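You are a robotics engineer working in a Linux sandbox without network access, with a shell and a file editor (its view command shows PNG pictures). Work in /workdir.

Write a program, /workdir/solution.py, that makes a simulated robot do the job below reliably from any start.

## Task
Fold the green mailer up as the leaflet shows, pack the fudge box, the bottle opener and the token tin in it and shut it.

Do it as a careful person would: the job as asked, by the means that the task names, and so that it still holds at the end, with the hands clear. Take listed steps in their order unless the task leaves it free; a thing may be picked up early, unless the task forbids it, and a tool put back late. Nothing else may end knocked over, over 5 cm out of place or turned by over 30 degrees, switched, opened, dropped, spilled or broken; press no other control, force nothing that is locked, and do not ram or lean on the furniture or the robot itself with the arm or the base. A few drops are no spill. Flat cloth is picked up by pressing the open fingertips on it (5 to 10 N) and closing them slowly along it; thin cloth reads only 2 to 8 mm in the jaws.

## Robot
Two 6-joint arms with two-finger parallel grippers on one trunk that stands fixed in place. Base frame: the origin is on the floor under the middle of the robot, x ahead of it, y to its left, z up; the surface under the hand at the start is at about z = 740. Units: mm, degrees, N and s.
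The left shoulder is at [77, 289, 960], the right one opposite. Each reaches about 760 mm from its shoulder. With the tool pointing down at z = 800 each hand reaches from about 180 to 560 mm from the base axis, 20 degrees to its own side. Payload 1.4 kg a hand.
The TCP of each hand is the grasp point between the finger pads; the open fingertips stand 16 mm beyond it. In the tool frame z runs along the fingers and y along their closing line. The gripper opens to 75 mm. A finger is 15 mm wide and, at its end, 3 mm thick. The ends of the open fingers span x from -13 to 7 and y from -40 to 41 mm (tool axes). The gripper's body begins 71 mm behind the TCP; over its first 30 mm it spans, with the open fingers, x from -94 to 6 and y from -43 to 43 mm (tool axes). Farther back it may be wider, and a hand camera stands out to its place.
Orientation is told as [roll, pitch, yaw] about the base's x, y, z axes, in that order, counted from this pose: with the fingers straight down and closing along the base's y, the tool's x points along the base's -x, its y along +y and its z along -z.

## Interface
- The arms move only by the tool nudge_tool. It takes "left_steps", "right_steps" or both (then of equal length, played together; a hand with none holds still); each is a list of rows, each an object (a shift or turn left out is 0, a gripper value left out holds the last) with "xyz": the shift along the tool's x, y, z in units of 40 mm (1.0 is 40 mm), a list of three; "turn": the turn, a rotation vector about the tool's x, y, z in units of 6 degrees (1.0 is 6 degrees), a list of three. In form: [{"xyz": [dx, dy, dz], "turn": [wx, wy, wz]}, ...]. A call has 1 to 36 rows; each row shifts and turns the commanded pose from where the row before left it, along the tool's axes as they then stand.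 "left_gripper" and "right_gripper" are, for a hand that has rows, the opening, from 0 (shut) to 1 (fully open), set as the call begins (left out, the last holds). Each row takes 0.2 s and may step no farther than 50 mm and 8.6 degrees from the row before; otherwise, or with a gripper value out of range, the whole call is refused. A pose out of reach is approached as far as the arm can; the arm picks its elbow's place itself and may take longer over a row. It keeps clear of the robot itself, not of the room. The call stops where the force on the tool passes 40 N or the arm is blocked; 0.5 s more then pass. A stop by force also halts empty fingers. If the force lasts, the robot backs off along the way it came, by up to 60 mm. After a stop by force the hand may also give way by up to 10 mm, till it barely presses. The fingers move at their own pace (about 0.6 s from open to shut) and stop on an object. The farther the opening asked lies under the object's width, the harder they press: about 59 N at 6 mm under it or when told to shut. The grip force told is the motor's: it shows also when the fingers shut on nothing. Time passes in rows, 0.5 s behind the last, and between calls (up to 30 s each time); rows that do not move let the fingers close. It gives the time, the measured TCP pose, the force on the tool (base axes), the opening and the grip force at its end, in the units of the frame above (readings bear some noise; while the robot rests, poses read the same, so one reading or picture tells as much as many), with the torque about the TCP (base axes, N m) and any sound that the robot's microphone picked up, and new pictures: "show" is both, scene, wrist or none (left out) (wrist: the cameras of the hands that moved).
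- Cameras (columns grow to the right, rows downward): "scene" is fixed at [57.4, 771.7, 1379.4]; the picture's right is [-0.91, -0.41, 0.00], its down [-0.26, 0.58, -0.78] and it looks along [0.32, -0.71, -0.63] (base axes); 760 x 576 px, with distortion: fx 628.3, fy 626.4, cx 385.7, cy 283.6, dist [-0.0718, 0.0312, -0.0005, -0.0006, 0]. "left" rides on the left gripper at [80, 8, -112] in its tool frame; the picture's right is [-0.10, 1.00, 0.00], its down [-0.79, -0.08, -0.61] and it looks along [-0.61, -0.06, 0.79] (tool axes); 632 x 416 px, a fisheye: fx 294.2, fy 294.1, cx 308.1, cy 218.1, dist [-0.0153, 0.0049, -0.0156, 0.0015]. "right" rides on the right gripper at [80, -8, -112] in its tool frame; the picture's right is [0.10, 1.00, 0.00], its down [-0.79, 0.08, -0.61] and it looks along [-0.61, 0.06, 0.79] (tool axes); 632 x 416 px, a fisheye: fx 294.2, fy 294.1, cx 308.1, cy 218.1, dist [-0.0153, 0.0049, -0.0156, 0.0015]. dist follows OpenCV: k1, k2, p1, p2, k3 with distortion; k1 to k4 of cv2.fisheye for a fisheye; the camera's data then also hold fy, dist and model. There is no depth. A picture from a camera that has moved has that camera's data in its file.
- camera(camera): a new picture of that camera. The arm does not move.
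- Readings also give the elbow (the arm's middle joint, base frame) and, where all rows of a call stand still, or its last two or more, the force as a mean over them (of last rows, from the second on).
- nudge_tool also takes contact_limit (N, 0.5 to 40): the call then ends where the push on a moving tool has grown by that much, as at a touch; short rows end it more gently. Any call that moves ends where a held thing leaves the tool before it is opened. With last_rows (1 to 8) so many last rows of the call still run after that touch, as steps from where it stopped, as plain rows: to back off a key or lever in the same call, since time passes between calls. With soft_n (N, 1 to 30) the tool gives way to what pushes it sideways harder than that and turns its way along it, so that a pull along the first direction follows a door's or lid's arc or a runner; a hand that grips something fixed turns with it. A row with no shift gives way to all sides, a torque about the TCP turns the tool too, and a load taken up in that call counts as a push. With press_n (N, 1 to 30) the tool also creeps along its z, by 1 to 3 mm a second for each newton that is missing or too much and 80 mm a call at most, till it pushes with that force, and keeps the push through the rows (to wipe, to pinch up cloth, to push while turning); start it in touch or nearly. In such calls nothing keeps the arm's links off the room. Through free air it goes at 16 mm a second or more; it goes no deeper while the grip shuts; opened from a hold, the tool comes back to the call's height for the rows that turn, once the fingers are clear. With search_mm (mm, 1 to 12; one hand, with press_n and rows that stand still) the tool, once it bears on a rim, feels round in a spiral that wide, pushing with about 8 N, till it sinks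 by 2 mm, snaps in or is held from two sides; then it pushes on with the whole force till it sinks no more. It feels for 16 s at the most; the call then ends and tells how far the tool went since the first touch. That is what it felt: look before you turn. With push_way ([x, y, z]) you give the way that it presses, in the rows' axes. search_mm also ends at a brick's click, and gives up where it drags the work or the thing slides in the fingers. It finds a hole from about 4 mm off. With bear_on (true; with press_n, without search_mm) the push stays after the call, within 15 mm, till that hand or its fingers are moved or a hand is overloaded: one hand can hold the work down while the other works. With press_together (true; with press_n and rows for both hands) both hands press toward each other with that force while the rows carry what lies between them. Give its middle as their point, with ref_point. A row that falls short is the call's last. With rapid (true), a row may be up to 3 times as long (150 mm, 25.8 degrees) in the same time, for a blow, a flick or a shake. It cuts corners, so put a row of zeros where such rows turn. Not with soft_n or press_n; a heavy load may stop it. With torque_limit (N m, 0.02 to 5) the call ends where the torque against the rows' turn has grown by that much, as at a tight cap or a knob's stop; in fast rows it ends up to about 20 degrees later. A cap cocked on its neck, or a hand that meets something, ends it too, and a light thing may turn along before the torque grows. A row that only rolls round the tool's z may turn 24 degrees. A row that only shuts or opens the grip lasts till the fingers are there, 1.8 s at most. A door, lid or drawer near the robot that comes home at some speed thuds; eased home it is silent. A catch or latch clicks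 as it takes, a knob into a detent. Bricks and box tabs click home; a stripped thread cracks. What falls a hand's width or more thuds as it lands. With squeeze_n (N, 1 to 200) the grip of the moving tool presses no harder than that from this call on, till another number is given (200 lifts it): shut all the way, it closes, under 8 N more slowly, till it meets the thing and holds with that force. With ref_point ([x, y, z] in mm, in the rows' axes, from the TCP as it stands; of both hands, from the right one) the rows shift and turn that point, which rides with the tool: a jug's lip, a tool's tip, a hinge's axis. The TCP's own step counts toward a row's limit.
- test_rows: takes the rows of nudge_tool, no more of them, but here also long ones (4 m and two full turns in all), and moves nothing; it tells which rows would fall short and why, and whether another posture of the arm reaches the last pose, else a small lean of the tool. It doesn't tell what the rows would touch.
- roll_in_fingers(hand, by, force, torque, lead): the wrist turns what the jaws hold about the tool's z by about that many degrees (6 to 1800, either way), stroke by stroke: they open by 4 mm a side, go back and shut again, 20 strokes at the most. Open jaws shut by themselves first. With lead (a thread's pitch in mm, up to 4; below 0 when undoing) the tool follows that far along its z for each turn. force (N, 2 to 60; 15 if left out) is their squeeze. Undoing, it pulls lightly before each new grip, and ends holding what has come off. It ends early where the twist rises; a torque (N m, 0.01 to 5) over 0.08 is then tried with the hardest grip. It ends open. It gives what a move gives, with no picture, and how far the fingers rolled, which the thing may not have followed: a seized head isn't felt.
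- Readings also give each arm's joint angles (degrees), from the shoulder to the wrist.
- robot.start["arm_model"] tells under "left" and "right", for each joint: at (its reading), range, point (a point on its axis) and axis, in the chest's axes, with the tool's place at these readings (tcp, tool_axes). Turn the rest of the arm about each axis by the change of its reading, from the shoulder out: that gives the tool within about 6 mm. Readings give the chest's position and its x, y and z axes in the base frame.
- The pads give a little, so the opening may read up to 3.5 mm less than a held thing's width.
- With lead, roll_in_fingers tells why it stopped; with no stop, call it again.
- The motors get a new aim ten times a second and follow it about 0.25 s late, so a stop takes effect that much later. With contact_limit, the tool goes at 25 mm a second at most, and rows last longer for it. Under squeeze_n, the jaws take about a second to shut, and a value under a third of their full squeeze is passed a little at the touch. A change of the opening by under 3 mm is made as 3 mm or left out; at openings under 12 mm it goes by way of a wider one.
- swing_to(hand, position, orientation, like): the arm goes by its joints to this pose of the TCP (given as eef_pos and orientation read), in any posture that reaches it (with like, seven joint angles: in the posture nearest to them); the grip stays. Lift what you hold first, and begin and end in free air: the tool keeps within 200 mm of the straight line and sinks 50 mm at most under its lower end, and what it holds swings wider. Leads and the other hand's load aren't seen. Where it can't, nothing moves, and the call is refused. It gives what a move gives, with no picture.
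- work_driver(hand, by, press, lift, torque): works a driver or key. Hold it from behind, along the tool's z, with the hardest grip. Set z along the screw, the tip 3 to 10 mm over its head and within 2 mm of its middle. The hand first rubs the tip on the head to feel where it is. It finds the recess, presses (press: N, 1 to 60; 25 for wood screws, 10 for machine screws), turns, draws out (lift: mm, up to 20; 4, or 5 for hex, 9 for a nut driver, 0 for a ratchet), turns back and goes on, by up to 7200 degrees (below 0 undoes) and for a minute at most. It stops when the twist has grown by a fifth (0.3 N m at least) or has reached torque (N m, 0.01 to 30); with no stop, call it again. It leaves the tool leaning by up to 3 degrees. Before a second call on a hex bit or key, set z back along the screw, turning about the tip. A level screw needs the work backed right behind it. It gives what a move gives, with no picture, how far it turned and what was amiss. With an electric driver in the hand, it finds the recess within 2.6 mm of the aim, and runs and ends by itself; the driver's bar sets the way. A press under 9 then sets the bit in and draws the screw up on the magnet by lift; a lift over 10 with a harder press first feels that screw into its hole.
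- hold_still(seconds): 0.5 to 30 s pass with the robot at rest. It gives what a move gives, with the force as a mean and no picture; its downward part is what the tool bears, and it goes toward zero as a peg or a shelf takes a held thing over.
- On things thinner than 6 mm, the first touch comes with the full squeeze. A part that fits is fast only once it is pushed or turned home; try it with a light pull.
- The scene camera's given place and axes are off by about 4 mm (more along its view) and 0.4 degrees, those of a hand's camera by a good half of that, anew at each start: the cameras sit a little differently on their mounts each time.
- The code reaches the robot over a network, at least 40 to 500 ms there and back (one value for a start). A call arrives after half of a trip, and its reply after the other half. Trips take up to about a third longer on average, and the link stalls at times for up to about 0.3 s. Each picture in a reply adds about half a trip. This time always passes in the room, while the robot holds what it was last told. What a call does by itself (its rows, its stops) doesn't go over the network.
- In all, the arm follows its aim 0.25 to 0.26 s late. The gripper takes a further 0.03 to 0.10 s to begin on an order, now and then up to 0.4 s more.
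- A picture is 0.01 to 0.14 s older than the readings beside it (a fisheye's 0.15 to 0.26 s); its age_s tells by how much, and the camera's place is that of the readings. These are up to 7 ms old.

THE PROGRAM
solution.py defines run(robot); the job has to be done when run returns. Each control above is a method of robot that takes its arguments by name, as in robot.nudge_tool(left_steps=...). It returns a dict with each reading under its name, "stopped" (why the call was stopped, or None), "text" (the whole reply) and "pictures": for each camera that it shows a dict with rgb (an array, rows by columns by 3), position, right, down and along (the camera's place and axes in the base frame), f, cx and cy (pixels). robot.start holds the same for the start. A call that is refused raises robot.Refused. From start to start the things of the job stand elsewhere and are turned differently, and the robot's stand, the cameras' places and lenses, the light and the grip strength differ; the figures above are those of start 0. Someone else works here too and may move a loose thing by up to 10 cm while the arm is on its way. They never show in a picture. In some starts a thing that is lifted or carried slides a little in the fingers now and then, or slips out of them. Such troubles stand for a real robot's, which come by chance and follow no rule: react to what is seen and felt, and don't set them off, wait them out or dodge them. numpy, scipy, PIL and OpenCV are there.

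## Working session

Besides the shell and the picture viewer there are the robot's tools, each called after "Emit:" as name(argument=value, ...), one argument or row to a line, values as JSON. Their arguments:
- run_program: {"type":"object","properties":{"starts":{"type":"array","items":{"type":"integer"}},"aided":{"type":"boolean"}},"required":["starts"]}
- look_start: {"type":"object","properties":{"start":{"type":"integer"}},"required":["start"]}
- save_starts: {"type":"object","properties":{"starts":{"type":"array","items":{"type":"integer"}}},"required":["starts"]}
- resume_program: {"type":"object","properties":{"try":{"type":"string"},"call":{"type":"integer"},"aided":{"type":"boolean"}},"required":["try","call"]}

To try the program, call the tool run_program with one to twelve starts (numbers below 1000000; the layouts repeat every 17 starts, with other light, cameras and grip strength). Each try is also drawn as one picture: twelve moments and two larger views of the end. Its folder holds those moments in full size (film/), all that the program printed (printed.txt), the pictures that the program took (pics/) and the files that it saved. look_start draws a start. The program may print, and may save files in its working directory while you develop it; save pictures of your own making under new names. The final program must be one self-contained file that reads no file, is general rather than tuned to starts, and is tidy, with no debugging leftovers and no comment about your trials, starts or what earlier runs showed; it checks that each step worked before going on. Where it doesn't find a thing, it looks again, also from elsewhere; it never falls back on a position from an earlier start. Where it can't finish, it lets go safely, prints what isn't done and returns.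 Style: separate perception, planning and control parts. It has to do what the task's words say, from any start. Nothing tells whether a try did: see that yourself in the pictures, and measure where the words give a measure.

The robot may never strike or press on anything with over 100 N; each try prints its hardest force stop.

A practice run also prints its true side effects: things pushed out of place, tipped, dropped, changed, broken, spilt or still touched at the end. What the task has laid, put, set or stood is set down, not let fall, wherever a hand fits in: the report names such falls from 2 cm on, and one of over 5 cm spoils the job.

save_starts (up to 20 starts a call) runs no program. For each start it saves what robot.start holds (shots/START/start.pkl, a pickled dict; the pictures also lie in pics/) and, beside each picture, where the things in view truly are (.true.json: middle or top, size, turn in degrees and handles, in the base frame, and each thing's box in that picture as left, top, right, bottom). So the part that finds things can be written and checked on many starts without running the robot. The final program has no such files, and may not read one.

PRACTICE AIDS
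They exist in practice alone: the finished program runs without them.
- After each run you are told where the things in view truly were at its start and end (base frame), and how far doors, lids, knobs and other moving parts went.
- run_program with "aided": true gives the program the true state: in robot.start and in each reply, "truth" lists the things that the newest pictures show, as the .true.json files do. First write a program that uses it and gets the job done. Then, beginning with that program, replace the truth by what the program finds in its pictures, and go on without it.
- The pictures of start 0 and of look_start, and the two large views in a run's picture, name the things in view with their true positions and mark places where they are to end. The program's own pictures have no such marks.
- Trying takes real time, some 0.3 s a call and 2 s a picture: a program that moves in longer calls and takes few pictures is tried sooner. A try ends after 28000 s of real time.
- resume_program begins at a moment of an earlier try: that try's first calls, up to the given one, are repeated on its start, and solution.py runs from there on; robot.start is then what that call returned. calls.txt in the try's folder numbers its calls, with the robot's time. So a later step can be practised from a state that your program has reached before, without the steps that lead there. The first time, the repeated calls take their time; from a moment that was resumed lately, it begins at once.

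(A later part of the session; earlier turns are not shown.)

```bash
cd /workdir; cat x/forcelog2.py; cat x/dev.py; cat x/dbg.py; ls runs | tail -20; ls runs/067_start235
```

```text
_take2=Rig.take
def _t2(self,reply):
    _take2(self,reply)
    if JOB and JOB.table:
        for a in self.arms:
            if np.linalg.norm(a.force)>26 or reply['stopped']:
                log('      call',round(reply['t'],1),a.name,'tip',a.pose[:3,3],'F',a.force,round(float(np.linalg.norm(a.force))),'push',a.push[:3],'q',np.round(a.q),'lag',a.aim_q-a.q,reply['stopped'] and 'STOPPED')
Rig.take=_t2
JOB=None;DRY=globals().get('DRY',False);TRUTH={};GAUGE=np.eye(4);NV=[0]
TN={'front':'front wall','back':'back wall','lid':'lid','tuck':'tuck flap'}
for _s,_n in((-1,'left'),(1,'right')):
    for _k,_v in{'front ear':'front ear','back ear':'back ear','outer':'outer wall','top':'wall top','inner':'inner wall','wing':'lid wing'}.items(): TN[_k,_s]=f'{_n} {_v}'
def short(k): return k if isinstance(k,str) else 'LxR'[k[1]+1]+''.join(w[0] for w in k[0].split())
def tpose(n):
    t=TRUTH.get(n);return None if t is None else GAUGE@flat_pose(*t['centre'][:2],t['yaw'])
def tangles(): return {k:TRUTH['green mailer '+v]['now'] for k,v in TN.items() if 'green mailer '+v in TRUTH}
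def note(t,arm=None,bench=None):
    rig=JOB.rig;x=[]
    if arm:
        B=bench.frame[:3,:3].T
        x=[bench.tip(arm),'lag',B@gap(arm.goal,arm.pose)[:3],'w',arm.width,'F',[int(np.linalg.norm(a.force)) for a in rig.arms]]
    log(round(rig.reply['t'],1),t,*x,tru(rig.reply))
    if any(x['name']=='green mailer' and x['centre'][2]<700 for x in rig.reply.get('truth',[])): raise Fatal('fell')
class Fatal(Exception): pass
def note_item(item):
    p=tpose(item.name)
    if p is not None: log('   item err',item.name,gap(item.pose,p)[[0,1,5]],'z',TRUTH[item.name]['centre'][2],'tilt',TRUTH[item.name]['tilt'])
_take=Rig.take
def _t(self,reply):
    _take(self,reply)
    for l in reply.get('text','').split('\n'):
        if l.strip() and not l.startswith(('t:','left','right','chest','truth','stops so','stopped in')) and not DRY: log('  TXT',reply.get('t'),l[:150])
Rig.take=_t
_look=Rig.look;SAVED=open('views.pkl','wb');LOOKS=[]
def _l(self,arm):
    v=_look(self,arm);TRUTH.update({t['name']:t for t in self.seen.get('truth',[])});NV[0]+=1;v.n=NV[0];v.truth={t['name']:t for t in self.seen.get('truth',[])}
    if not DRY:
        pickle.dump(dict(kind='view',n=NV[0],t=self.reply['t'],arm=arm.name,pose=v.pose,q=v.q,wood=arm.wood,mount=arm.mount,width=arm.width,truth=self.seen.get('truth'),gauge=GAUGE,
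            pic=dict(self.seen['pictures'][arm.name],rgb=cv2.imencode('.png',np.uint8(v.rgb),[cv2.IMWRITE_PNG_COMPRESSION,1])[1])),SAVED);SAVED.flush()
    return v
Rig.look=_l
_measure=Scout.measure
def _m(self,views,changes,most=0.25):
    TRUTH.clear();[TRUTH.update(v.truth) for v in views];LOOKS[:]=[v.n for v in views];box,angles=self.box,dict(self.angles);t0=time.process_time()
    if DRY: self.angles.update(changes)
    ok=_measure(self,views,changes,most);M,A=tpose('green mailer'),tangles()
    if DRY: self.box,self.angles=box,{**angles,**changes}
    pickle.dump(dict(kind='measure',views=list(LOOKS),box=box,angles=angles,changes=changes,M=M,A=A,stage=STAGE[0]),SAVED);SAVED.flush()
    log(round(self.rig.reply['t'],1),'SEEN' if ok else 'UNSEEN',self.box[:2,3],round(yaw_of(self.box),1),' '.join(f'{short(k)}:{self.angles[k]:.0f}' for k in CREASES if k in changes or abs(self.angles[k]-angles[k])>3),f'cpu {time.process_time()-t0:.1f}')
    if M is not None:
        e=gap(self.box,M)[[0,1,5]];bad={short(k):(round(self.angles[k]),round(a)) for k,a in A.items() if abs(self.angles[k]-a)>3}
        log('   ERR',e,bad)
        if TRUTH['green mailer']['centre'][2]<700: raise Fatal('fell')
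        if OVERRIDE:
            if np.abs(e).max()>4 or not ok: self.box=M;log('   override pose')
            for k,a in A.items():
                if abs(self.angles[k]-a)>6 or not ok: self.angles[k]=a
            return True
    return ok
Scout.measure=_m;STAGE=['']
class Spy:
    def __init__(s,r): s.r=r
    def __getattr__(s,k): return getattr(s.r,k)
    def camera(s,**k): Rig.seen=s.r.camera(**k);return Rig.seen
    def swing_to(s,**k):
        try: return s.r.swing_to(**k)
        except s.r.Refused as e: log('refused',e);raise
def run(robot):
    global JOB,GAUGE
    robot=Spy(robot)
    if FROM:
        S=pickle.load(open(FROM,'rb'));rig=Rig.__new__(Rig);rig.robot=robot;rig.reply=robot.start;rig.load=None;rig.clicks=0;job=Job(rig)
        for i,n in enumerate(('left','right')):
            a=Arm.__new__(Arm);a.__dict__=S['arms'][i];c=Chain.__new__(Chain);c.__dict__=a.chain;a.chain=c;setattr(rig,n,a)
        rig.arms=[rig.left,rig.right];job.__dict__.update(S['job']);GAUGE=S['gauge'];job.table=Table.__new__(Table);job.table.__dict__=S['table']
        for it,p in zip(job.items,S['poses']): it.pose=p
    else: job=Job(Rig(robot));rig=job.rig
    JOB=job
    if DRY: robot.sync(rig)
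    def mark(n):
        STAGE[0]=n
        pickle.dump(dict(arms=[dict(a.__dict__,chain=a.chain.__dict__) for a in rig.arms],job={k:v for k,v in job.__dict__.items() if k not in('rig','items','table')},
            poses=[i.pose for i in job.items],table=job.table.__dict__,gauge=GAUGE,t=rig.reply['t']),open(n.replace(' ','_')+'.pkl','wb'))
        log('==',n,rig.reply['t'])
    n='survey'
    try:
        if not FROM:
            job.survey();M=tpose('green mailer')
            if M is not None: GAUGE=job.box@inv(M)
            log('SURVEY',job.box[:2,3],yaw_of(job.box),'gauge',gap(GAUGE,np.eye(4))[[0,1,5]],job.table.__dict__)
            for it in job.items: note_item(it)
        on=not FROM
        for i,st in enumerate(job.stages()):
            on=on or i==FIRST
            if on:
                n=f'{i:02d} {st.name}';mark(n);job.achieve(st)
                if i==LAST: break
        mark('99 end');print('done',round(rig.reply['t']))
    except (Trouble,Fatal) as e: log('FAILED',n,e);print('failed',n,e)
import pickle, json, os, sys, time
LOG=open('log.txt','w')
def _f(x):
    if isinstance(x,np.ndarray): return np.round(x.astype(float),1).tolist()
    if isinstance(x,(float,np.floating)): return round(float(x),2)
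    if isinstance(x,dict): return {k:_f(v) for k,v in x.items()}
    if isinstance(x,(list,tuple)): return [_f(v) for v in x]
    return x
def log(*a): print(*[_f(x) for x in a],file=LOG,flush=True)
def tru(reply):
    o={}
    for t in reply.get('truth',[]):
        n=t['name'].replace('green mailer ','').replace('left','L').replace('right','R').replace(' wall','')
        if 'now' in t: o[n]=t['now'] if abs(t["now"])>1.2 else None
        elif n=='green mailer': o['M']=t['centre']+[t['yaw'],t['tilt']]
    return ' '.join(f'{k}={v}' for k,v in sorted(o.items()) if v is not None)
064_start214
064_start215
064_start218
065_start218
066_start223
066_start224
066_start225
066_start226
066_start227
066_start229
066_start230
066_start231
066_start232
066_start235
066_start238
066_start252
067_start213
067_start230
067_start235
067_start252
00_clear_the_space.pkl
01_turn_the_blank.pkl
02_loosen_the_front_wall.pkl
03_loosen_the_tuck.pkl
04_raise_the_back_wall.pkl
05_raise_the_front_wall.pkl
06_turn_the_mailer.pkl
07_fold_the_left_ears.pkl
08_fold_the_right_ears.pkl
09_roll_the_right_side.pkl
10_roll_the_left_side.pkl
99_end.pkl
calls.txt
film
film.png
log.txt
pics
printed.txt
solution.py
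views.pkl
```

```bash
cd /workdir; for s in 235 252; do echo == $s; grep -n -A60 "roll the right" runs/067_start$s/log.txt | cut -c1-220 | head -90; done
```

```text
== 235
350:== 09 roll the right side 558.1
351-567.3 pinned [43.7, -13.3, 6.3] lag [0.3, -1.7, -2.3] w 0.0 F [6, 25] L back ear=84.5 L front ear=85.6 M=[404.0, 0.0, 741.0, -91.0, 0] R back ear=83.8 R front ear=86.5 back=84.6 front=84.7
352-      call 570.0 right tip [398.7, -39.5, 746.4] F [-6.7, -4.7, 25.7] 27 push [0.0, 0.0, -18.0] q [35.0, 35.0, 118.0, 3.0, 93.0, 39.0] lag [-0.2, 6.2, 2.4, 0.5, 1.8, -0.8] None
353-      call 571.9 right tip [398.8, -39.6, 746.4] F [-6.4, -4.3, 25.3] 26 push [0.0, 0.0, -18.0] q [35.0, 35.0, 118.0, 3.0, 93.0, 39.0] lag [-0.1, 6.2, 2.4, 0.5, 1.8, -0.8] None
354-576.9 ear held [97.0, 30.4, 45.6] lag [-1.0, -1.4, -1.6] w 2.0 F [5, 25] L back ear=90.4 L front ear=85.6 M=[404.0, 0.0, 741.0, -91.0, 0] R back ear=83.7 R front ear=86.5 back=84.5 front=84.7
355-580.4 ear down [94.6, 24.5, 40.4] lag [0.4, -2.5, -3.9] w 2.7 F [15, 24] L back ear=90.5 L front ear=85.6 M=[404.0, 0.0, 741.0, -91.0, 0] R back ear=83.7 R front ear=86.5 back=92.3 front=84.7
356-      call 582.2 right tip [399.8, -39.6, 746.3] F [-7.1, -4.9, 26.1] 27 push [0.0, 0.0, -18.0] q [35.0, 35.0, 118.0, 2.0, 93.0, 39.0] lag [-0.0, 6.1, 2.4, 0.8, 2.0, -0.6] None
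357-      call 583.5 right tip [399.8, -39.6, 746.3] F [-6.4, -4.0, 25.8] 27 push [0.0, 0.0, -18.0] q [35.0, 35.0, 118.0, 2.0, 93.0, 39.0] lag [-0.0, 6.1, 2.4, 0.8, 2.0, -0.6] None
358-586.2 ear up [96.6, 23.8, 39.4] lag [-2.0, 2.9, 2.6] w 2.7 F [4, 25] L back ear=90.3 L front ear=85.6 M=[404.0, 1.0, 741.0, -91.0, 0] R back ear=83.7 R front ear=86.5 back=91.7 front=84.7
359-588.7 ear free [93.3, -26.8, 93.5] lag [1.6, -2.2, -1.3] w 35.7 F [4, 24] L back ear=84.6 L front ear=85.6 M=[404.0, 1.0, 741.0, -91.0, 0] R back ear=83.7 R front ear=86.5 back=91.7 front=84.7
360-601.3 tipped [45.3, -63.5, 49.7] lag [-3.6, 2.5, 2.6] w 2.6 F [6, 1] L back ear=84.5 L front ear=85.6 L outer=5.4 M=[400.0, 6.0, 755.0, -90.0, 7] R front ear=86.5 back=88.9 front=88.0
361-603.2 under [216.7, -16.8, 7.3] lag [-0.7, 1.9, 1.7] w 0.0 F [6, 5] L back ear=84.5 L front ear=85.6 L outer=5.6 M=[400.0, 6.0, 755.0, -90.0, 7] R front ear=86.5 back=88.9 front=88.0
362-606.2 down [34.1, -60.8, 44.9] lag [0.9, -0.2, -0.9] w 29.6 F [6, 5] L back ear=84.5 L front ear=85.5 L outer=1.4 M=[403.0, 0.0, 744.0, -90.0, 2] R back ear=83.7 R front ear=86.4 R inner=2.9 R outer=4.6 R top=3.3 bac
363-      call 618.9 left tip [397.2, 48.4, 745.2] F [-6.0, 3.9, 25.1] 26 push [0.0, 0.0, -18.0] q [34.0, 34.0, 120.0, -1.0, 91.0, 40.0] lag [-0.4, 6.4, 1.9, 0.9, 2.0, -1.5] None
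364-618.9 pinned [44.9, -15.7, 5.2] lag [-0.9, 0.7, -1.2] w 0.0 F [26, 4] L back ear=84.4 L front ear=85.5 M=[404.0, 2.0, 741.0, -90.0, 0] R front ear=86.4 R inner=3.4 R outer=7.1 R top=3.9 back=88.9 front=85.0
365-      call 622.4 left tip [396.3, 47.7, 745.2] F [-6.0, 5.7, 26.2] 27 push [-0.0, -1.0, -18.0] q [35.0, 34.0, 120.0, -1.0, 91.0, 40.0] lag [-0.3, 6.6, 2.0, 0.4, 1.3, -1.2] None
366-622.4 raised [125.2, -19.0, 77.0] lag [-0.2, 4.0, -2.0] w 0.0 F [27, 4] L back ear=84.4 L front ear=85.5 M=[404.0, 2.0, 741.0, -90.0, 0] R back ear=87.2 R front ear=86.4 R inner=3.0 R outer=68.7 R top=4.2 back=87.6 f
367-      call 624.0 left tip [396.4, 47.7, 745.2] F [-6.7, 5.3, 26.7] 28 push [-0.0, -1.0, -18.0] q [35.0, 34.0, 120.0, -1.0, 91.0, 40.0] lag [-0.3, 6.6, 2.0, 0.4, 1.3, -1.2] None
368-      call 626.4 left tip [396.1, 47.1, 745.1] F [-6.4, 5.8, 26.0] 27 push [-0.0, -2.0, -18.0] q [35.0, 34.0, 120.0, -1.0, 91.0, 40.0] lag [-0.1, 6.5, 1.9, 0.1, 0.6, -1.0] None
369-626.4 rolling -2.0 [92.1, -18.8, 69.7] lag [0.6, 8.8, 0.8] w 46.8 F [27, 5] L back ear=84.4 L front ear=85.5 M=[404.0, 2.0, 741.0, -90.0, 0] R back ear=90.1 R front ear=90.1 R inner=9.1 R outer=90.4 R top=41.9 back=8
370-      call 629.3 left tip [397.1, 48.0, 745.2] F [-7.2, 5.8, 27.1] 29 push [-0.0, -1.0, -18.0] q [34.0, 34.0, 120.0, -1.0, 91.0, 40.0] lag [-0.2, 6.6, 2.0, 0.5, 1.5, -0.9] None
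371-629.3 rolling -1.0 [75.8, -8.7, 63.6] lag [2.4, -1.2, -2.4] w 46.8 F [28, 7] L back ear=84.4 L front ear=85.5 M=[404.0, 2.0, 741.0, -90.0, 0] R back ear=90.0 R front ear=90.0 R inner=9.5 R outer=90.4 R top=80.6 back=
372-      call 631.0 left tip [397.2, 47.8, 745.3] F [-6.2, 4.9, 26.9] 28 push [-0.0, -0.4, -18.0] q [34.0, 34.0, 120.0, -1.0, 91.0, 40.0] lag [-0.3, 6.6, 2.2, 0.6, 2.0, -1.0] None
373-631.0 rolling -0.4 [75.2, -8.3, 57.9] lag [2.4, -1.7, -1.0] w 46.8 F [28, 6] L back ear=84.4 L front ear=85.5 M=[404.0, 2.0, 741.0, -90.0, 0] R back ear=90.0 R front ear=90.0 R inner=9.1 R outer=90.4 R top=91.4 back=
374-      call 632.9 left tip [397.2, 47.7, 745.2] F [-6.3, 4.8, 27.0] 28 push [-0.0, -0.5, -18.0] q [34.0, 34.0, 120.0, -1.0, 91.0, 40.0] lag [-0.3, 6.6, 2.2, 0.5, 1.9, -1.0] None
375-632.9 rolling -0.5 [74.2, -7.4, 47.7] lag [2.8, -2.6, -1.6] w 46.8 F [28, 7] L back ear=84.4 L front ear=85.5 M=[404.0, 2.0, 741.0, -90.0, 0] R back ear=90.0 R front ear=89.9 R inner=19.1 R outer=90.4 R top=97.4 back
376-      call 634.7 left tip [397.3, 47.6, 745.3] F [-6.6, 4.8, 27.5] 29 push [-0.0, -0.5, -18.0] q [34.0, 34.0, 120.0, -1.0, 91.0, 40.0] lag [-0.2, 6.6, 2.1, 0.6, 2.0, -1.0] None
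377-634.7 rolling -0.5 [74.7, -7.7, 32.6] lag [2.3, -2.3, 0.4] w 46.9 F [28, 6] L back ear=84.4 L front ear=85.5 M=[404.0, 1.0, 741.0, -90.0, 0] R back ear=90.0 R front ear=90.0 R inner=34.0 R outer=90.4 R top=99.0 back=
378-      call 636.4 left tip [397.3, 47.5, 745.3] F [-7.7, 4.2, 26.9] 28 push [-0.0, -0.5, -18.0] q [34.0, 34.0, 120.0, -1.0, 91.0, 40.0] lag [-0.2, 6.6, 2.1, 0.6, 2.0, -1.0] None
379-636.4 near [85.0, -8.6, 22.9] lag [1.5, -1.4, -3.6] w 27.5 F [28, 9] L back ear=84.4 L front ear=85.5 M=[404.0, 1.0, 741.0, -90.0, 0] R back ear=90.0 R front ear=90.0 R inner=60.1 R outer=90.4 R top=99.0 back=87.5 fr
380-      call 638.5 left tip [397.4, 47.3, 745.3] F [-6.8, 5.3, 28.4] 30 push [-0.0, -0.5, -18.0] q [34.0, 34.0, 120.0, -1.0, 91.0, 40.0] lag [-0.3, 6.6, 2.1, 0.7, 1.9, -1.0] None
381-638.5 shut [93.3, -6.9, 23.3] lag [1.7, -3.1, 1.7] w 8.3 F [29, 8] L back ear=84.4 L front ear=85.5 M=[405.0, 2.0, 741.0, -90.0, 0] R back ear=89.6 R front ear=89.6 R inner=111.6 R outer=90.0 R top=68.5 back=86.8 fro
382-      call 641.1 left tip [398.2, 47.6, 745.1] F [-6.3, 4.2, 27.6] 29 push [-0.0, -0.5, -18.0] q [34.0, 34.0, 120.0, -1.0, 91.0, 40.0] lag [-0.2, 6.5, 2.1, 0.8, 2.0, -0.9] None
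383-641.1 tilt [95.7, -6.6, 24.2] lag [-0.7, -3.4, -1.7] w 9.9 F [28, 12] L back ear=84.4 L front ear=85.5 M=[405.0, 1.0, 741.0, -90.0, 0] R back ear=90.0 R front ear=90.0 R inner=106.3 R outer=90.4 R top=73.9 back=86.8 
384-  TXT 642.9 heard: click, click
385-      call 642.9 left tip [398.3, 47.4, 745.0] F [-6.7, 4.1, 27.1] 28 push [-0.0, -0.5, -18.0] q [34.0, 34.0, 120.0, -1.0, 91.0, 40.0] lag [-0.2, 6.5, 2.1, 1.0, 2.0, -0.9] None
386-642.9 dragged [95.7, -6.1, 19.1] lag [-0.7, -3.9, -4.4] w 9.7 F [28, 25] L back ear=84.4 L front ear=85.5 M=[405.0, 1.0, 741.0, -90.0, 0] R back ear=90.0 R front ear=90.0 R inner=100.0 R outer=90.4 R top=80.3 back=86
387-      call 644.4 left tip [398.2, 47.4, 745.1] F [-6.5, 4.7, 28.9] 30 push [-0.0, -0.5, -18.0] q [34.0, 34.0, 120.0, -1.0, 91.0, 40.0] lag [-0.2, 6.5, 2.2, 0.8, 2.0, -0.9] None
388-      call 646.7 left tip [398.2, 47.3, 745.2] F [-6.7, 4.4, 27.3] 28 push [-0.0, -0.5, -18.0] q [34.0, 34.0, 120.0, -1.0, 91.0, 40.0] lag [-0.2, 6.6, 2.1, 0.9, 2.1, -0.9] None
389-646.7 open [92.4, -8.3, 26.5] lag [2.6, -1.8, 0.5] w 45.4 F [28, 5] L back ear=84.4 L front ear=85.5 M=[405.0, 1.0, 741.0, -90.0, 0] R back ear=89.5 R front ear=89.5 R inner=98.7 R outer=89.6 R top=80.5 back=87.7 fro
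390-      call 648.3 left tip [398.3, 47.3, 745.2] F [-5.9, 4.5, 26.7] 28 push [-0.0, -0.5, -18.0] q [34.0, 34.0, 120.0, -1.0, 91.0, 40.0] lag [-0.2, 6.5, 2.1, 0.9, 2.1, -0.9] None
391-      call 651.0 left tip [398.2, 47.2, 745.2] F [-6.2, 4.9, 26.7] 28 push [-0.0, -0.5, -18.0] q [34.0, 34.0, 120.0, -1.0, 91.0, 40.0] lag [-0.2, 6.5, 2.1, 0.9, 2.1, -0.9] None
392-      call 652.5 left tip [398.4, 47.1, 745.2] F [-5.4, 4.8, 27.1] 28 push [-0.0, -0.5, -18.0] q [34.0, 34.0, 120.0, -1.0, 91.0, 40.0] lag [-0.2, 6.5, 2.1, 1.0, 2.2, -0.9] None
393-      call 654.6 left tip [398.7, 47.1, 745.2] F [-5.7, 5.1, 26.5] 28 push [-0.0, -0.5, -18.0] q [34.0, 34.0, 120.0, -1.0, 91.0, 40.0] lag [-0.2, 6.5, 2.1, 1.1, 2.1, -0.9] None
394-654.6 pressed [87.8, -8.5, 65.8] lag [3.2, -1.5, -0.8] w 0.0 F [27, 22] L back ear=84.4 L front ear=85.5 M=[405.0, 1.0, 741.0, -90.0, 0] R back ear=90.0 R front ear=90.0 R inner=86.3 R outer=90.4 R top=94.1 back=88.1
395-fit 0.03 [467, 425]
396-660.6 SEEN [415.2, 5.2] -89.9 front:88 back:89 Ro:90 Rt:90 cpu 0.3
397-   ERR [0.7, 0.6, -0.6] {'Rt': [90, 93], 'Ri': [90, 86]}
398-== 10 roll the left side 660.6
399-671.9 tipped [44.4, -62.9, 51.0] lag [-2.7, 1.8, 1.4] w 2.6 F [2, 6] L front ear=85.5 M=[405.0, -3.0, 755.0, -91.0, 7] R back ear=89.5 R front ear=89.5 R inner=86.1 R outer=89.6 R top=93.3 back=88.2 front=88.3
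400-673.7 under [216.2, -19.7, 4.3] lag [-0.2, 4.7, 4.7] w 0.0 F [5, 5] L front ear=85.5 M=[405.0, -2.0, 756.0, -91.0, 8] R back ear=89.5 R front ear=89.5 R inner=86.1 R outer=89.6 R top=93.3 back=88.2 front=88.3
401-676.8 down [37.0, -61.6, 44.0] lag [-2.0, 0.6, 0.0] w 29.6 F [5, 6] L front ear=85.5 L inner=2.8 L outer=3.9 L top=3.1 M=[405.0, -1.0, 744.0, -91.0, 1] R back ear=89.5 R front ear=89.5 R inner=86.1 R outer=89.6 R top
402-      call 689.6 right tip [401.7, -41.7, 746.0] F [-6.7, -4.0, 26.6] 28 push [0.0, 0.0, -18.0] q [34.0, 35.0, 117.0, 3.0, 94.0, 39.0] lag [-0.1, 6.5, 2.1, 0.3, 1.2, -1.0] None
403-689.6 pinned [46.7, -13.6, 6.0] lag [-2.7, -1.4, -2.0] w 0.0 F [4, 27] L front ear=85.5 L inner=2.9 L outer=6.1 L top=3.3 M=[406.0, -3.0, 741.0, -91.0, 0] R back ear=89.5 R front ear=89.5 R inner=86.1 R outer=89.6 R 
404-      call 693.2 right tip [400.6, -40.5, 745.8] F [-6.9, -5.2, 27.4] 29 push [0.0, 1.0, -18.0] q [35.0, 36.0, 117.0, 3.0, 94.0, 39.0] lag [-0.1, 6.7, 2.2, -0.2, 0.6, -0.5] None
405-693.2 raised [125.2, -19.1, 76.2] lag [-0.2, 4.1, -1.2] w 0.0 F [3, 28] L back ear=87.4 L front ear=87.4 L inner=3.0 L outer=68.3 L top=4.3 M=[406.0, -3.0, 741.0, -91.0, 0] R back ear=89.5 R front ear=89.5 R inner=86
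406-      call 694.7 right tip [400.6, -40.5, 745.8] F [-6.5, -5.4, 28.3] 30 push [0.0, 1.0, -18.0] q [35.0, 36.0, 117.0, 3.0, 94.0, 39.0] lag [-0.1, 6.7, 2.2, -0.2, 0.6, -0.5] None
407-      call 697.3 right tip [401.4, -41.1, 745.8] F [-6.7, -6.0, 27.0] 28 push [0.0, 2.0, -18.0] q [35.0, 36.0, 117.0, 3.0, 93.0, 39.0] lag [0.3, 6.5, 2.0, -0.4, 0.1, -0.3] None
408-697.3 rolling -2.0 [93.8, -20.9, 67.2] lag [-1.0, 10.9, 3.3] w 47.3 F [5, 28] L back ear=90.1 L front ear=90.1 L inner=9.1 L outer=90.4 L top=41.6 M=[406.0, -3.0, 741.0, -91.0, 0] R back ear=89.5 R front ear=89.5 R i
409-      call 700.2 right tip [402.1, -41.2, 745.8] F [-5.5, -4.9, 27.9] 29 push [0.0, 1.0, -18.0] q [34.0, 36.0, 117.0, 3.0, 93.0, 39.0] lag [0.2, 6.6, 2.1, 0.1, 1.0, -0.5] None
410-700.2 rolling -1.0 [74.7, -8.9, 63.4] lag [3.4, -1.1, -2.1] w 47.3 F [6, 28] L back ear=90.0 L front ear=90.0 L inner=9.6 L outer=90.4 L top=79.8 M=[406.0, -3.0, 741.0, -91.0, 0] R back ear=89.5 R front ear=89.5 R in
== 252
413:== 09 roll the right side 628.8
414-636.8 pinned [41.5, -10.5, 6.8] lag [2.5, -4.5, -2.8] w 0.0 F [5, 25] L back ear=83.6 L front ear=84.6 M=[403.0, -2.0, 741.0, -91.0, 0] R back ear=82.9 R front ear=83.5 back=81.2 front=84.3 lid=-10.2
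415-645.7 ear held [97.2, 30.7, 43.7] lag [-1.2, -1.7, 0.3] w 2.2 F [5, 24] L back ear=90.8 L front ear=84.6 M=[404.0, -2.0, 741.0, -91.0, 0] R back ear=82.9 R front ear=83.5 back=81.0 front=84.3
416-648.4 ear down [95.0, 22.4, 35.3] lag [-0.0, -0.4, 1.2] w 2.8 F [12, 24] L back ear=90.8 L front ear=84.7 M=[404.0, -2.0, 741.0, -91.0, 0] R back ear=82.9 R front ear=83.5 back=92.3 front=84.3
417-653.2 ear up [96.7, 22.7, 35.5] lag [-1.7, 2.0, 1.5] w 2.8 F [7, 24] L back ear=90.7 L front ear=84.7 M=[404.0, -2.0, 741.0, -91.0, 0] R back ear=82.9 R front ear=83.5 back=91.9 front=84.4
418-655.5 ear free [93.3, -30.8, 84.7] lag [1.7, 0.1, 2.9] w 35.8 F [3, 24] L back ear=83.7 L front ear=84.7 M=[404.0, -2.0, 741.0, -91.0, 0] R back ear=82.9 R front ear=83.5 back=91.9 front=84.4
419-666.6 tipped [47.2, -63.9, 47.9] lag [-5.5, 2.9, 4.4] w 2.5 F [6, 2] L back ear=83.6 L front ear=84.6 L outer=5.9 M=[399.0, 5.0, 752.0, -90.0, 6] R front ear=83.5 back=90.4 front=87.7 lid=-10.2
420-668.4 under [216.6, -18.1, 6.2] lag [-0.6, 3.2, 2.8] w 0.0 F [6, 5] L back ear=83.6 L front ear=84.6 L outer=6.1 M=[399.0, 5.0, 752.0, -90.0, 6] R front ear=83.5 back=90.4 front=87.7 lid=-10.2
421-671.0 down [35.5, -61.1, 45.0] lag [-0.5, 0.1, -1.0] w 29.5 F [6, 5] L back ear=83.6 L front ear=84.6 L outer=1.4 M=[403.0, -2.0, 744.0, -90.0, 2] R back ear=82.8 R front ear=83.5 R inner=2.9 R outer=4.5 R top=3.3 ba
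422-      call 683.1 left tip [397.9, 41.7, 745.1] F [-6.0, 4.2, 26.3] 27 push [0.0, 0.0, -18.0] q [35.0, 34.0, 119.0, -1.0, 92.0, 40.0] lag [-0.5, 6.1, 2.1, 1.3, 1.7, -1.4] None
423-683.1 pinned [41.9, -14.1, 5.1] lag [2.1, -0.9, -1.1] w 0.0 F [27, 4] L back ear=83.5 L front ear=84.6 M=[403.0, 0.0, 741.0, -90.0, 0] R front ear=83.5 R inner=3.4 R outer=7.0 R top=3.8 back=89.1 front=84.4 lid=-10.2
424-      call 686.5 left tip [397.8, 41.4, 745.0] F [-7.0, 5.4, 27.6] 29 push [-0.0, -1.0, -18.0] q [35.0, 34.0, 120.0, -1.0, 92.0, 40.0] lag [-0.3, 6.4, 2.1, 1.0, 1.1, -1.0] None
425-686.5 raised [126.1, -18.5, 76.3] lag [-1.1, 3.5, -1.3] w 0.0 F [28, 3] L back ear=83.5 L front ear=84.6 M=[403.0, 0.0, 741.0, -90.0, 0] R back ear=86.7 R front ear=85.7 R inner=3.1 R outer=67.5 R top=4.3 back=86.8 f
426-      call 687.6 left tip [397.8, 41.2, 745.0] F [-6.6, 5.1, 27.6] 29 push [-0.0, -1.0, -18.0] q [35.0, 34.0, 120.0, -1.0, 92.0, 40.0] lag [-0.3, 6.4, 2.1, 1.0, 1.1, -1.1] None
427-      call 689.9 left tip [396.9, 40.3, 745.2] F [-6.6, 6.1, 26.5] 28 push [-0.0, -2.0, -18.0] q [35.0, 34.0, 120.0, -1.0, 92.0, 40.0] lag [-0.2, 6.3, 1.9, 0.8, 0.5, -0.8] None
428-689.9 rolling -2.0 [91.0, -17.1, 71.4] lag [1.8, 7.1, -0.9] w 47.5 F [27, 5] L back ear=83.5 L front ear=84.6 M=[404.0, 0.0, 741.0, -90.0, 0] R back ear=90.0 R front ear=90.1 R inner=8.7 R outer=90.4 R top=39.6 back=
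429-      call 692.6 left tip [397.5, 40.7, 745.1] F [-5.5, 4.7, 27.3] 28 push [-0.0, -1.0, -18.0] q [35.0, 34.0, 120.0, -1.0, 92.0, 40.0] lag [-0.3, 6.4, 2.0, 1.1, 1.2, -1.1] None
430-692.6 rolling -1.0 [74.2, -5.9, 64.9] lag [3.9, -4.1, -3.6] w 47.5 F [28, 6] L back ear=83.5 L front ear=84.6 M=[404.0, 0.0, 741.0, -90.0, 0] R back ear=90.0 R front ear=90.0 R inner=10.1 R outer=90.4 R top=78.6 back
431-      call 694.2 left tip [398.4, 41.9, 744.9] F [-5.7, 4.0, 28.1] 29 push [-0.0, -0.0, -18.0] q [35.0, 34.0, 120.0, -1.0, 92.0, 40.0] lag [-0.3, 6.5, 2.0, 1.6, 2.1, -1.2] None
432-694.2 rolling -0.0 [73.2, -5.2, 59.2] lag [4.3, -4.8, -2.3] w 47.5 F [28, 6] L back ear=83.5 L front ear=84.6 M=[404.0, 0.0, 741.0, -90.0, 0] R back ear=90.0 R front ear=90.0 R inner=9.9 R outer=90.4 R top=89.1 back=
433-      call 695.9 left tip [398.5, 42.0, 744.9] F [-6.4, 3.9, 27.2] 28 push [0.0, 0.4, -18.0] q [35.0, 34.0, 120.0, -1.0, 92.0, 40.0] lag [-0.4, 6.5, 2.1, 1.6, 2.4, -1.3] None
434-695.9 rolling 0.4 [72.2, -4.5, 48.6] lag [4.9, -5.5, -2.6] w 47.6 F [28, 6] L back ear=83.5 L front ear=84.5 M=[404.0, 0.0, 741.0, -90.0, 0] R back ear=90.0 R front ear=90.0 R inner=22.1 R outer=90.4 R top=93.8 back=
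435-      call 697.9 left tip [398.6, 42.0, 744.9] F [-5.4, 3.2, 27.1] 28 push [0.0, 0.9, -18.0] q [35.0, 34.0, 120.0, -1.0, 91.0, 40.0] lag [-0.5, 6.6, 2.1, 1.9, 2.9, -1.3] None
436-697.9 rolling 0.9 [74.0, -6.4, 32.6] lag [3.0, -3.6, 0.4] w 46.9 F [27, 5] L back ear=83.5 L front ear=84.5 M=[404.0, 0.0, 741.0, -90.0, 0] R back ear=89.8 R front ear=89.8 R inner=36.8 R outer=90.3 R top=98.2 back=8
437-      call 699.5 left tip [398.7, 42.0, 745.0] F [-5.4, 3.5, 26.8] 28 push [0.0, 0.9, -18.0] q [35.0, 34.0, 120.0, -2.0, 91.0, 40.0] lag [-0.5, 6.6, 2.0, 2.1, 2.9, -1.3] None
438-699.5 near [82.7, -7.7, 21.2] lag [3.8, -2.3, -1.9] w 28.3 F [27, 7] L back ear=83.5 L front ear=84.5 M=[404.0, 0.0, 741.0, -90.0, 0] R back ear=90.0 R front ear=90.0 R inner=60.3 R outer=90.4 R top=98.7 back=86.7 fr
439-      call 701.4 left tip [398.8, 42.1, 745.0] F [-5.7, 3.4, 27.3] 28 push [0.0, 0.9, -18.0] q [35.0, 34.0, 120.0, -2.0, 91.0, 40.0] lag [-0.4, 6.6, 2.0, 2.1, 2.9, -1.4] None
440-701.4 shut [91.5, -6.1, 21.1] lag [3.5, -3.9, 3.9] w 8.4 F [28, 9] L back ear=83.5 L front ear=84.5 M=[404.0, 0.0, 741.0, -90.0, 0] R back ear=89.6 R front ear=89.6 R inner=112.2 R outer=90.0 R top=67.9 back=86.7 fro
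441-      call 703.8 left tip [398.9, 42.0, 745.0] F [-5.5, 3.9, 26.9] 28 push [0.0, 0.9, -18.0] q [35.0, 34.0, 120.0, -2.0, 91.0, 40.0] lag [-0.4, 6.6, 2.0, 2.2, 3.0, -1.4] None
442-703.8 tilt [96.2, -6.7, 21.4] lag [-1.2, -3.3, 1.1] w 9.8 F [27, 11] L back ear=83.5 L front ear=84.5 M=[404.0, 0.0, 741.0, -90.0, 0] R back ear=90.0 R front ear=90.0 R inner=106.9 R outer=90.4 R top=73.2 back=86.7 f
443-  TXT 705.6 heard: click, click
444-      call 705.6 left tip [399.0, 41.9, 745.0] F [-5.9, 4.5, 26.7] 28 push [0.0, 0.9, -18.0] q [35.0, 34.0, 120.0, -2.0, 91.0, 40.0] lag [-0.4, 6.6, 1.9, 2.4, 3.0, -1.3] None
445-705.6 dragged [94.9, -6.8, 7.6] lag [0.1, -3.2, 7.1] w 9.7 F [27, 16] L back ear=83.5 L front ear=84.5 M=[404.0, 0.0, 741.0, -90.0, 0] R back ear=90.0 R front ear=90.0 R inner=98.8 R outer=90.4 R top=81.6 back=86.8 f
446-      call 706.9 left tip [399.1, 41.9, 745.0] F [-6.2, 4.3, 27.6] 29 push [0.0, 0.9, -18.0] q [35.0, 34.0, 120.0, -2.0, 91.0, 40.0] lag [-0.4, 6.6, 1.9, 2.4, 3.0, -1.3] None
447-      call 708.4 left tip [399.0, 41.9, 745.1] F [-5.7, 3.9, 26.7] 28 push [0.0, 0.9, -18.0] q [35.0, 34.0, 120.0, -2.0, 91.0, 40.0] lag [-0.4, 6.6, 1.9, 2.3, 3.1, -1.3] None
448-708.4 open [95.3, -9.2, 24.2] lag [-0.3, -0.8, 2.8] w 44.5 F [27, 4] L back ear=83.5 L front ear=84.5 M=[404.0, 0.0, 741.0, -90.0, 0] R back ear=89.5 R front ear=89.5 R inner=97.7 R outer=89.6 R top=81.6 back=87.5 fr
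449-      call 709.8 left tip [399.1, 41.9, 745.1] F [-5.1, 3.2, 26.2] 27 push [0.0, 0.9, -18.0] q [35.0, 34.0, 120.0, -2.0, 91.0, 40.0] lag [-0.4, 6.6, 2.0, 2.3, 3.1, -1.3] None
450-      call 712.3 left tip [399.1, 41.7, 745.1] F [-5.9, 3.6, 26.0] 27 push [0.0, 0.9, -18.0] q [35.0, 34.0, 120.0, -2.0, 91.0, 40.0] lag [-0.4, 6.7, 1.8, 2.5, 3.1, -1.3] None
451-      call 713.4 left tip [399.2, 41.7, 745.1] F [-5.4, 3.4, 26.9] 28 push [0.0, 0.9, -18.0] q [35.0, 34.0, 120.0, -2.0, 91.0, 40.0] lag [-0.4, 6.6, 1.9, 2.5, 3.1, -1.3] None
452-      call 714.5 left tip [399.2, 41.7, 745.1] F [-5.8, 3.0, 25.9] 27 push [0.0, 0.9, -18.0] q [35.0, 34.0, 120.0, -2.0, 91.0, 40.0] lag [-0.4, 6.6, 1.9, 2.5, 3.1, -1.3] None
453-      call 715.7 left tip [399.2, 41.6, 745.1] F [-4.7, 3.9, 26.5] 27 push [0.0, 0.9, -18.0] q [35.0, 34.0, 120.0, -2.0, 91.0, 40.0] lag [-0.4, 6.6, 1.9, 2.5, 3.1, -1.3] None
454-      call 717.0 left tip [399.3, 41.6, 745.1] F [-5.6, 4.5, 26.2] 27 push [0.0, 0.9, -18.0] q [35.0, 34.0, 120.0, -2.0, 91.0, 40.0] lag [-0.4, 6.6, 1.9, 2.5, 3.1, -1.3] None
455-      call 718.9 left tip [399.7, 41.4, 745.1] F [-5.6, 3.6, 25.8] 27 push [0.0, 0.9, -18.0] q [35.0, 34.0, 120.0, -2.0, 91.0, 40.0] lag [-0.3, 6.6, 1.9, 2.5, 3.1, -1.3] None
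456-718.9 pressed [88.6, -7.7, 66.8] lag [2.4, -2.3, -1.8] w 0.0 F [26, 20] L back ear=83.5 L front ear=84.5 M=[405.0, -1.0, 741.0, -90.0, 0] R back ear=90.0 R front ear=90.0 R inner=86.3 R outer=90.4 R top=94.1 back=87.
457-fit 0.04 [435, 375]
458-725.2 SEEN [415.6, 3.7] -89.4 front:88 back:89 Ro:90 Rt:90 cpu 0.3
459-   ERR [0.7, 1.6, 0.0] {'Rt': [90, 94], 'Ri': [90, 86]}
460-== 10 roll the left side 725.2
461-735.6 tipped [43.2, -63.4, 50.3] lag [-1.5, 2.4, 2.1] w 2.5 F [1, 5] L front ear=84.5 M=[403.0, -5.0, 755.0, -90.0, 7] R back ear=89.5 R front ear=89.5 R inner=85.9 R outer=89.6 R top=93.5 back=88.1 front=88.1
462-737.5 under [216.4, -20.0, 3.1] lag [-0.4, 5.0, 5.9] w 0.0 F [3, 6] L front ear=84.5 M=[404.0, -4.0, 756.0, -90.0, 8] R back ear=89.5 R front ear=89.5 R inner=85.9 R outer=89.6 R top=93.5 back=88.1 front=88.1
463-740.1 down [32.1, -60.8, 46.1] lag [2.9, -0.2, -2.1] w 30.5 F [2, 6] L front ear=84.5 L inner=2.7 L outer=4.2 L top=3.1 M=[406.0, -1.0, 744.0, -90.0, 1] R back ear=89.5 R front ear=89.5 R inner=85.9 R outer=89.6 R to
464-      call 751.9 right tip [403.5, -38.8, 746.5] F [-6.1, -3.7, 25.7] 27 push [0.0, 0.0, -18.0] q [34.0, 36.0, 116.0, 4.0, 93.0, 39.0] lag [-0.5, 6.7, 1.6, 0.8, 1.4, -1.2] None
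465-751.9 pinned [43.9, -13.8, 6.5] lag [0.1, -1.2, -2.5] w 0.0 F [2, 26] L front ear=84.5 L inner=2.9 L outer=6.5 L top=3.3 M=[405.0, -4.0, 741.0, -91.0, 0] R back ear=89.5 R front ear=89.5 R inner=85.9 R outer=89.6 R t
466-      call 755.2 right tip [402.8, -37.7, 746.3] F [-5.8, -5.1, 26.5] 28 push [-0.0, 1.0, -18.0] q [35.0, 36.0, 116.0, 4.0, 93.0, 39.0] lag [-0.3, 6.9, 1.8, 0.3, 0.9, -0.9] None
467-755.2 raised [123.9, -19.8, 76.5] lag [1.1, 4.8, -1.5] w 0.0 F [3, 27] L back ear=87.4 L front ear=87.4 L inner=3.2 L outer=68.6 L top=4.4 M=[405.0, -4.0, 741.0, -91.0, 0] R back ear=89.5 R front ear=89.5 R inner=85.
468-      call 756.4 right tip [403.0, -37.8, 746.3] F [-5.9, -4.8, 27.2] 28 push [-0.0, 1.0, -18.0] q [35.0, 36.0, 116.0, 4.0, 93.0, 38.0] lag [-0.2, 6.9, 1.7, 0.4, 1.0, -0.8] None
469-      call 758.7 right tip [402.6, -37.5, 746.1] F [-6.4, -6.0, 26.2] 28 push [-0.0, 2.0, -18.0] q [35.0, 36.0, 116.0, 4.0, 93.0, 38.0] lag [-0.1, 6.8, 1.5, 0.2, 0.4, -0.6] None
470-758.7 rolling -2.0 [92.9, -18.0, 67.0] lag [-0.1, 8.0, 3.5] w 47.3 F [5, 27] L back ear=90.1 L front ear=90.1 L inner=8.8 L outer=90.4 L top=40.5 M=[405.0, -4.0, 741.0, -91.0, 0] R back ear=89.5 R front ear=89.5 R in
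471-      call 761.5 right tip [402.8, -37.2, 746.2] F [-6.2, -5.6, 27.2] 28 push [-0.0, 1.0, -18.0] q [34.0, 36.0, 116.0, 3.0, 93.0, 38.0] lag [-0.2, 6.9, 1.7, 0.5, 1.2, -0.8] None
472-761.5 rolling -1.0 [73.6, -7.0, 65.2] lag [4.5, -3.0, -4.0] w 47.4 F [6, 28] L back ear=90.0 L front ear=90.0 L inner=9.7 L outer=90.4 L top=76.7 M=[406.0, -4.0, 741.0, -91.0, 0] R back ear=89.5 R front ear=89.5 R in
473-      call 763.2 right tip [403.8, -38.2, 746.4] F [-6.8, -5.1, 27.0] 28 push [0.0, -0.1, -18.0] q [34.0, 36.0, 116.0, 3.0, 93.0, 38.0] lag [-0.3, 7.0, 1.8, 0.8, 2.1, -1.0] None
```

```bash
cd /workdir; for s in 235 252 230 229; do echo == $s; cat runs/066_start$s/printed.txt | cut -c1-250; head -3 runs/066_start$s/calls.txt; grep -n -i -B3 -A3 "stop" runs/066_start$s/calls.txt | cut -c1-200 | head -50; done; grep -n "def straddle" -A14 src/*.py
```

```text
== 235
Backing off from the step to roll the right side: stopped in row 2 (left hand): the force on the tool passed its limit at 40 N (the readings are from after the stop); the commanded pose is now the measured one
Stopped: the mailer is not found. Not done: roll the right side, roll the left side, pack the fudge box, pack the bottle opener, pack the token tin, crease the lid, fold the wings, crease the tuck, tuck the lid in, shut the lid.
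1 3.0 s nudge_tool
2 3.5 s camera
3 4.4 s camera
== 252
Backing off from the step to turn the blank: stopped in row 6 (right hand): the force on the tool passed its limit at 40 N (the readings are from after the stop); the commanded pose is now the measured one
Backing off from the step to roll the right side: stopped in row 4 (left hand): the force on the tool passed its limit at 40 N (the readings are from after the stop); the commanded pose is now the measured one
Stopped: the mailer is not found. Not done: roll the right side, roll the left side, pack the fudge box, pack the bottle opener, pack the token tin, crease the lid, fold the wings, crease the tuck, tuck the lid in, shut the lid.
1 2.7 s nudge_tool
2 2.9 s camera
3 3.5 s camera
== 230
Backing off from the step to roll the left side: stopped in row 2 (right hand): the force on the tool passed its limit at 40 N (the readings are from after the stop); the commanded pose is now the measured one
Stopped: it did not work to roll the left side. Not done: roll the left side, pack the fudge box, pack the bottle opener, pack the token tin, crease the lid, fold the wings, crease the tuck, tuck the lid in, shut the lid.
1 3.0 s nudge_tool
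2 3.1 s camera
3 3.4 s camera
== 229
Backing off from the step to roll the right side: stopped in row 1 (right hand): the force on the tool passed its limit at 40 N (the readings are from after the stop); the commanded pose is now the measured one
The mailer is folded, packed and shut.
1 2.5 s nudge_tool
2 2.8 s camera
3 3.5 s camera
src/g_plan.py:159:def straddle(width, tilt, height, out=0):
src/g_plan.py-160-    """Fingers astride the side wall, with the outer one's tip at this height and this far from the wall."""
src/g_plan.py-161-    toe = np.array([100.5 + out, -10, height])
src/g_plan.py-162-    return turn_about(toe, [0, tilt, 0]) @ hand(toe - [width / 2, 0, 0], 90, (0, -28))
```

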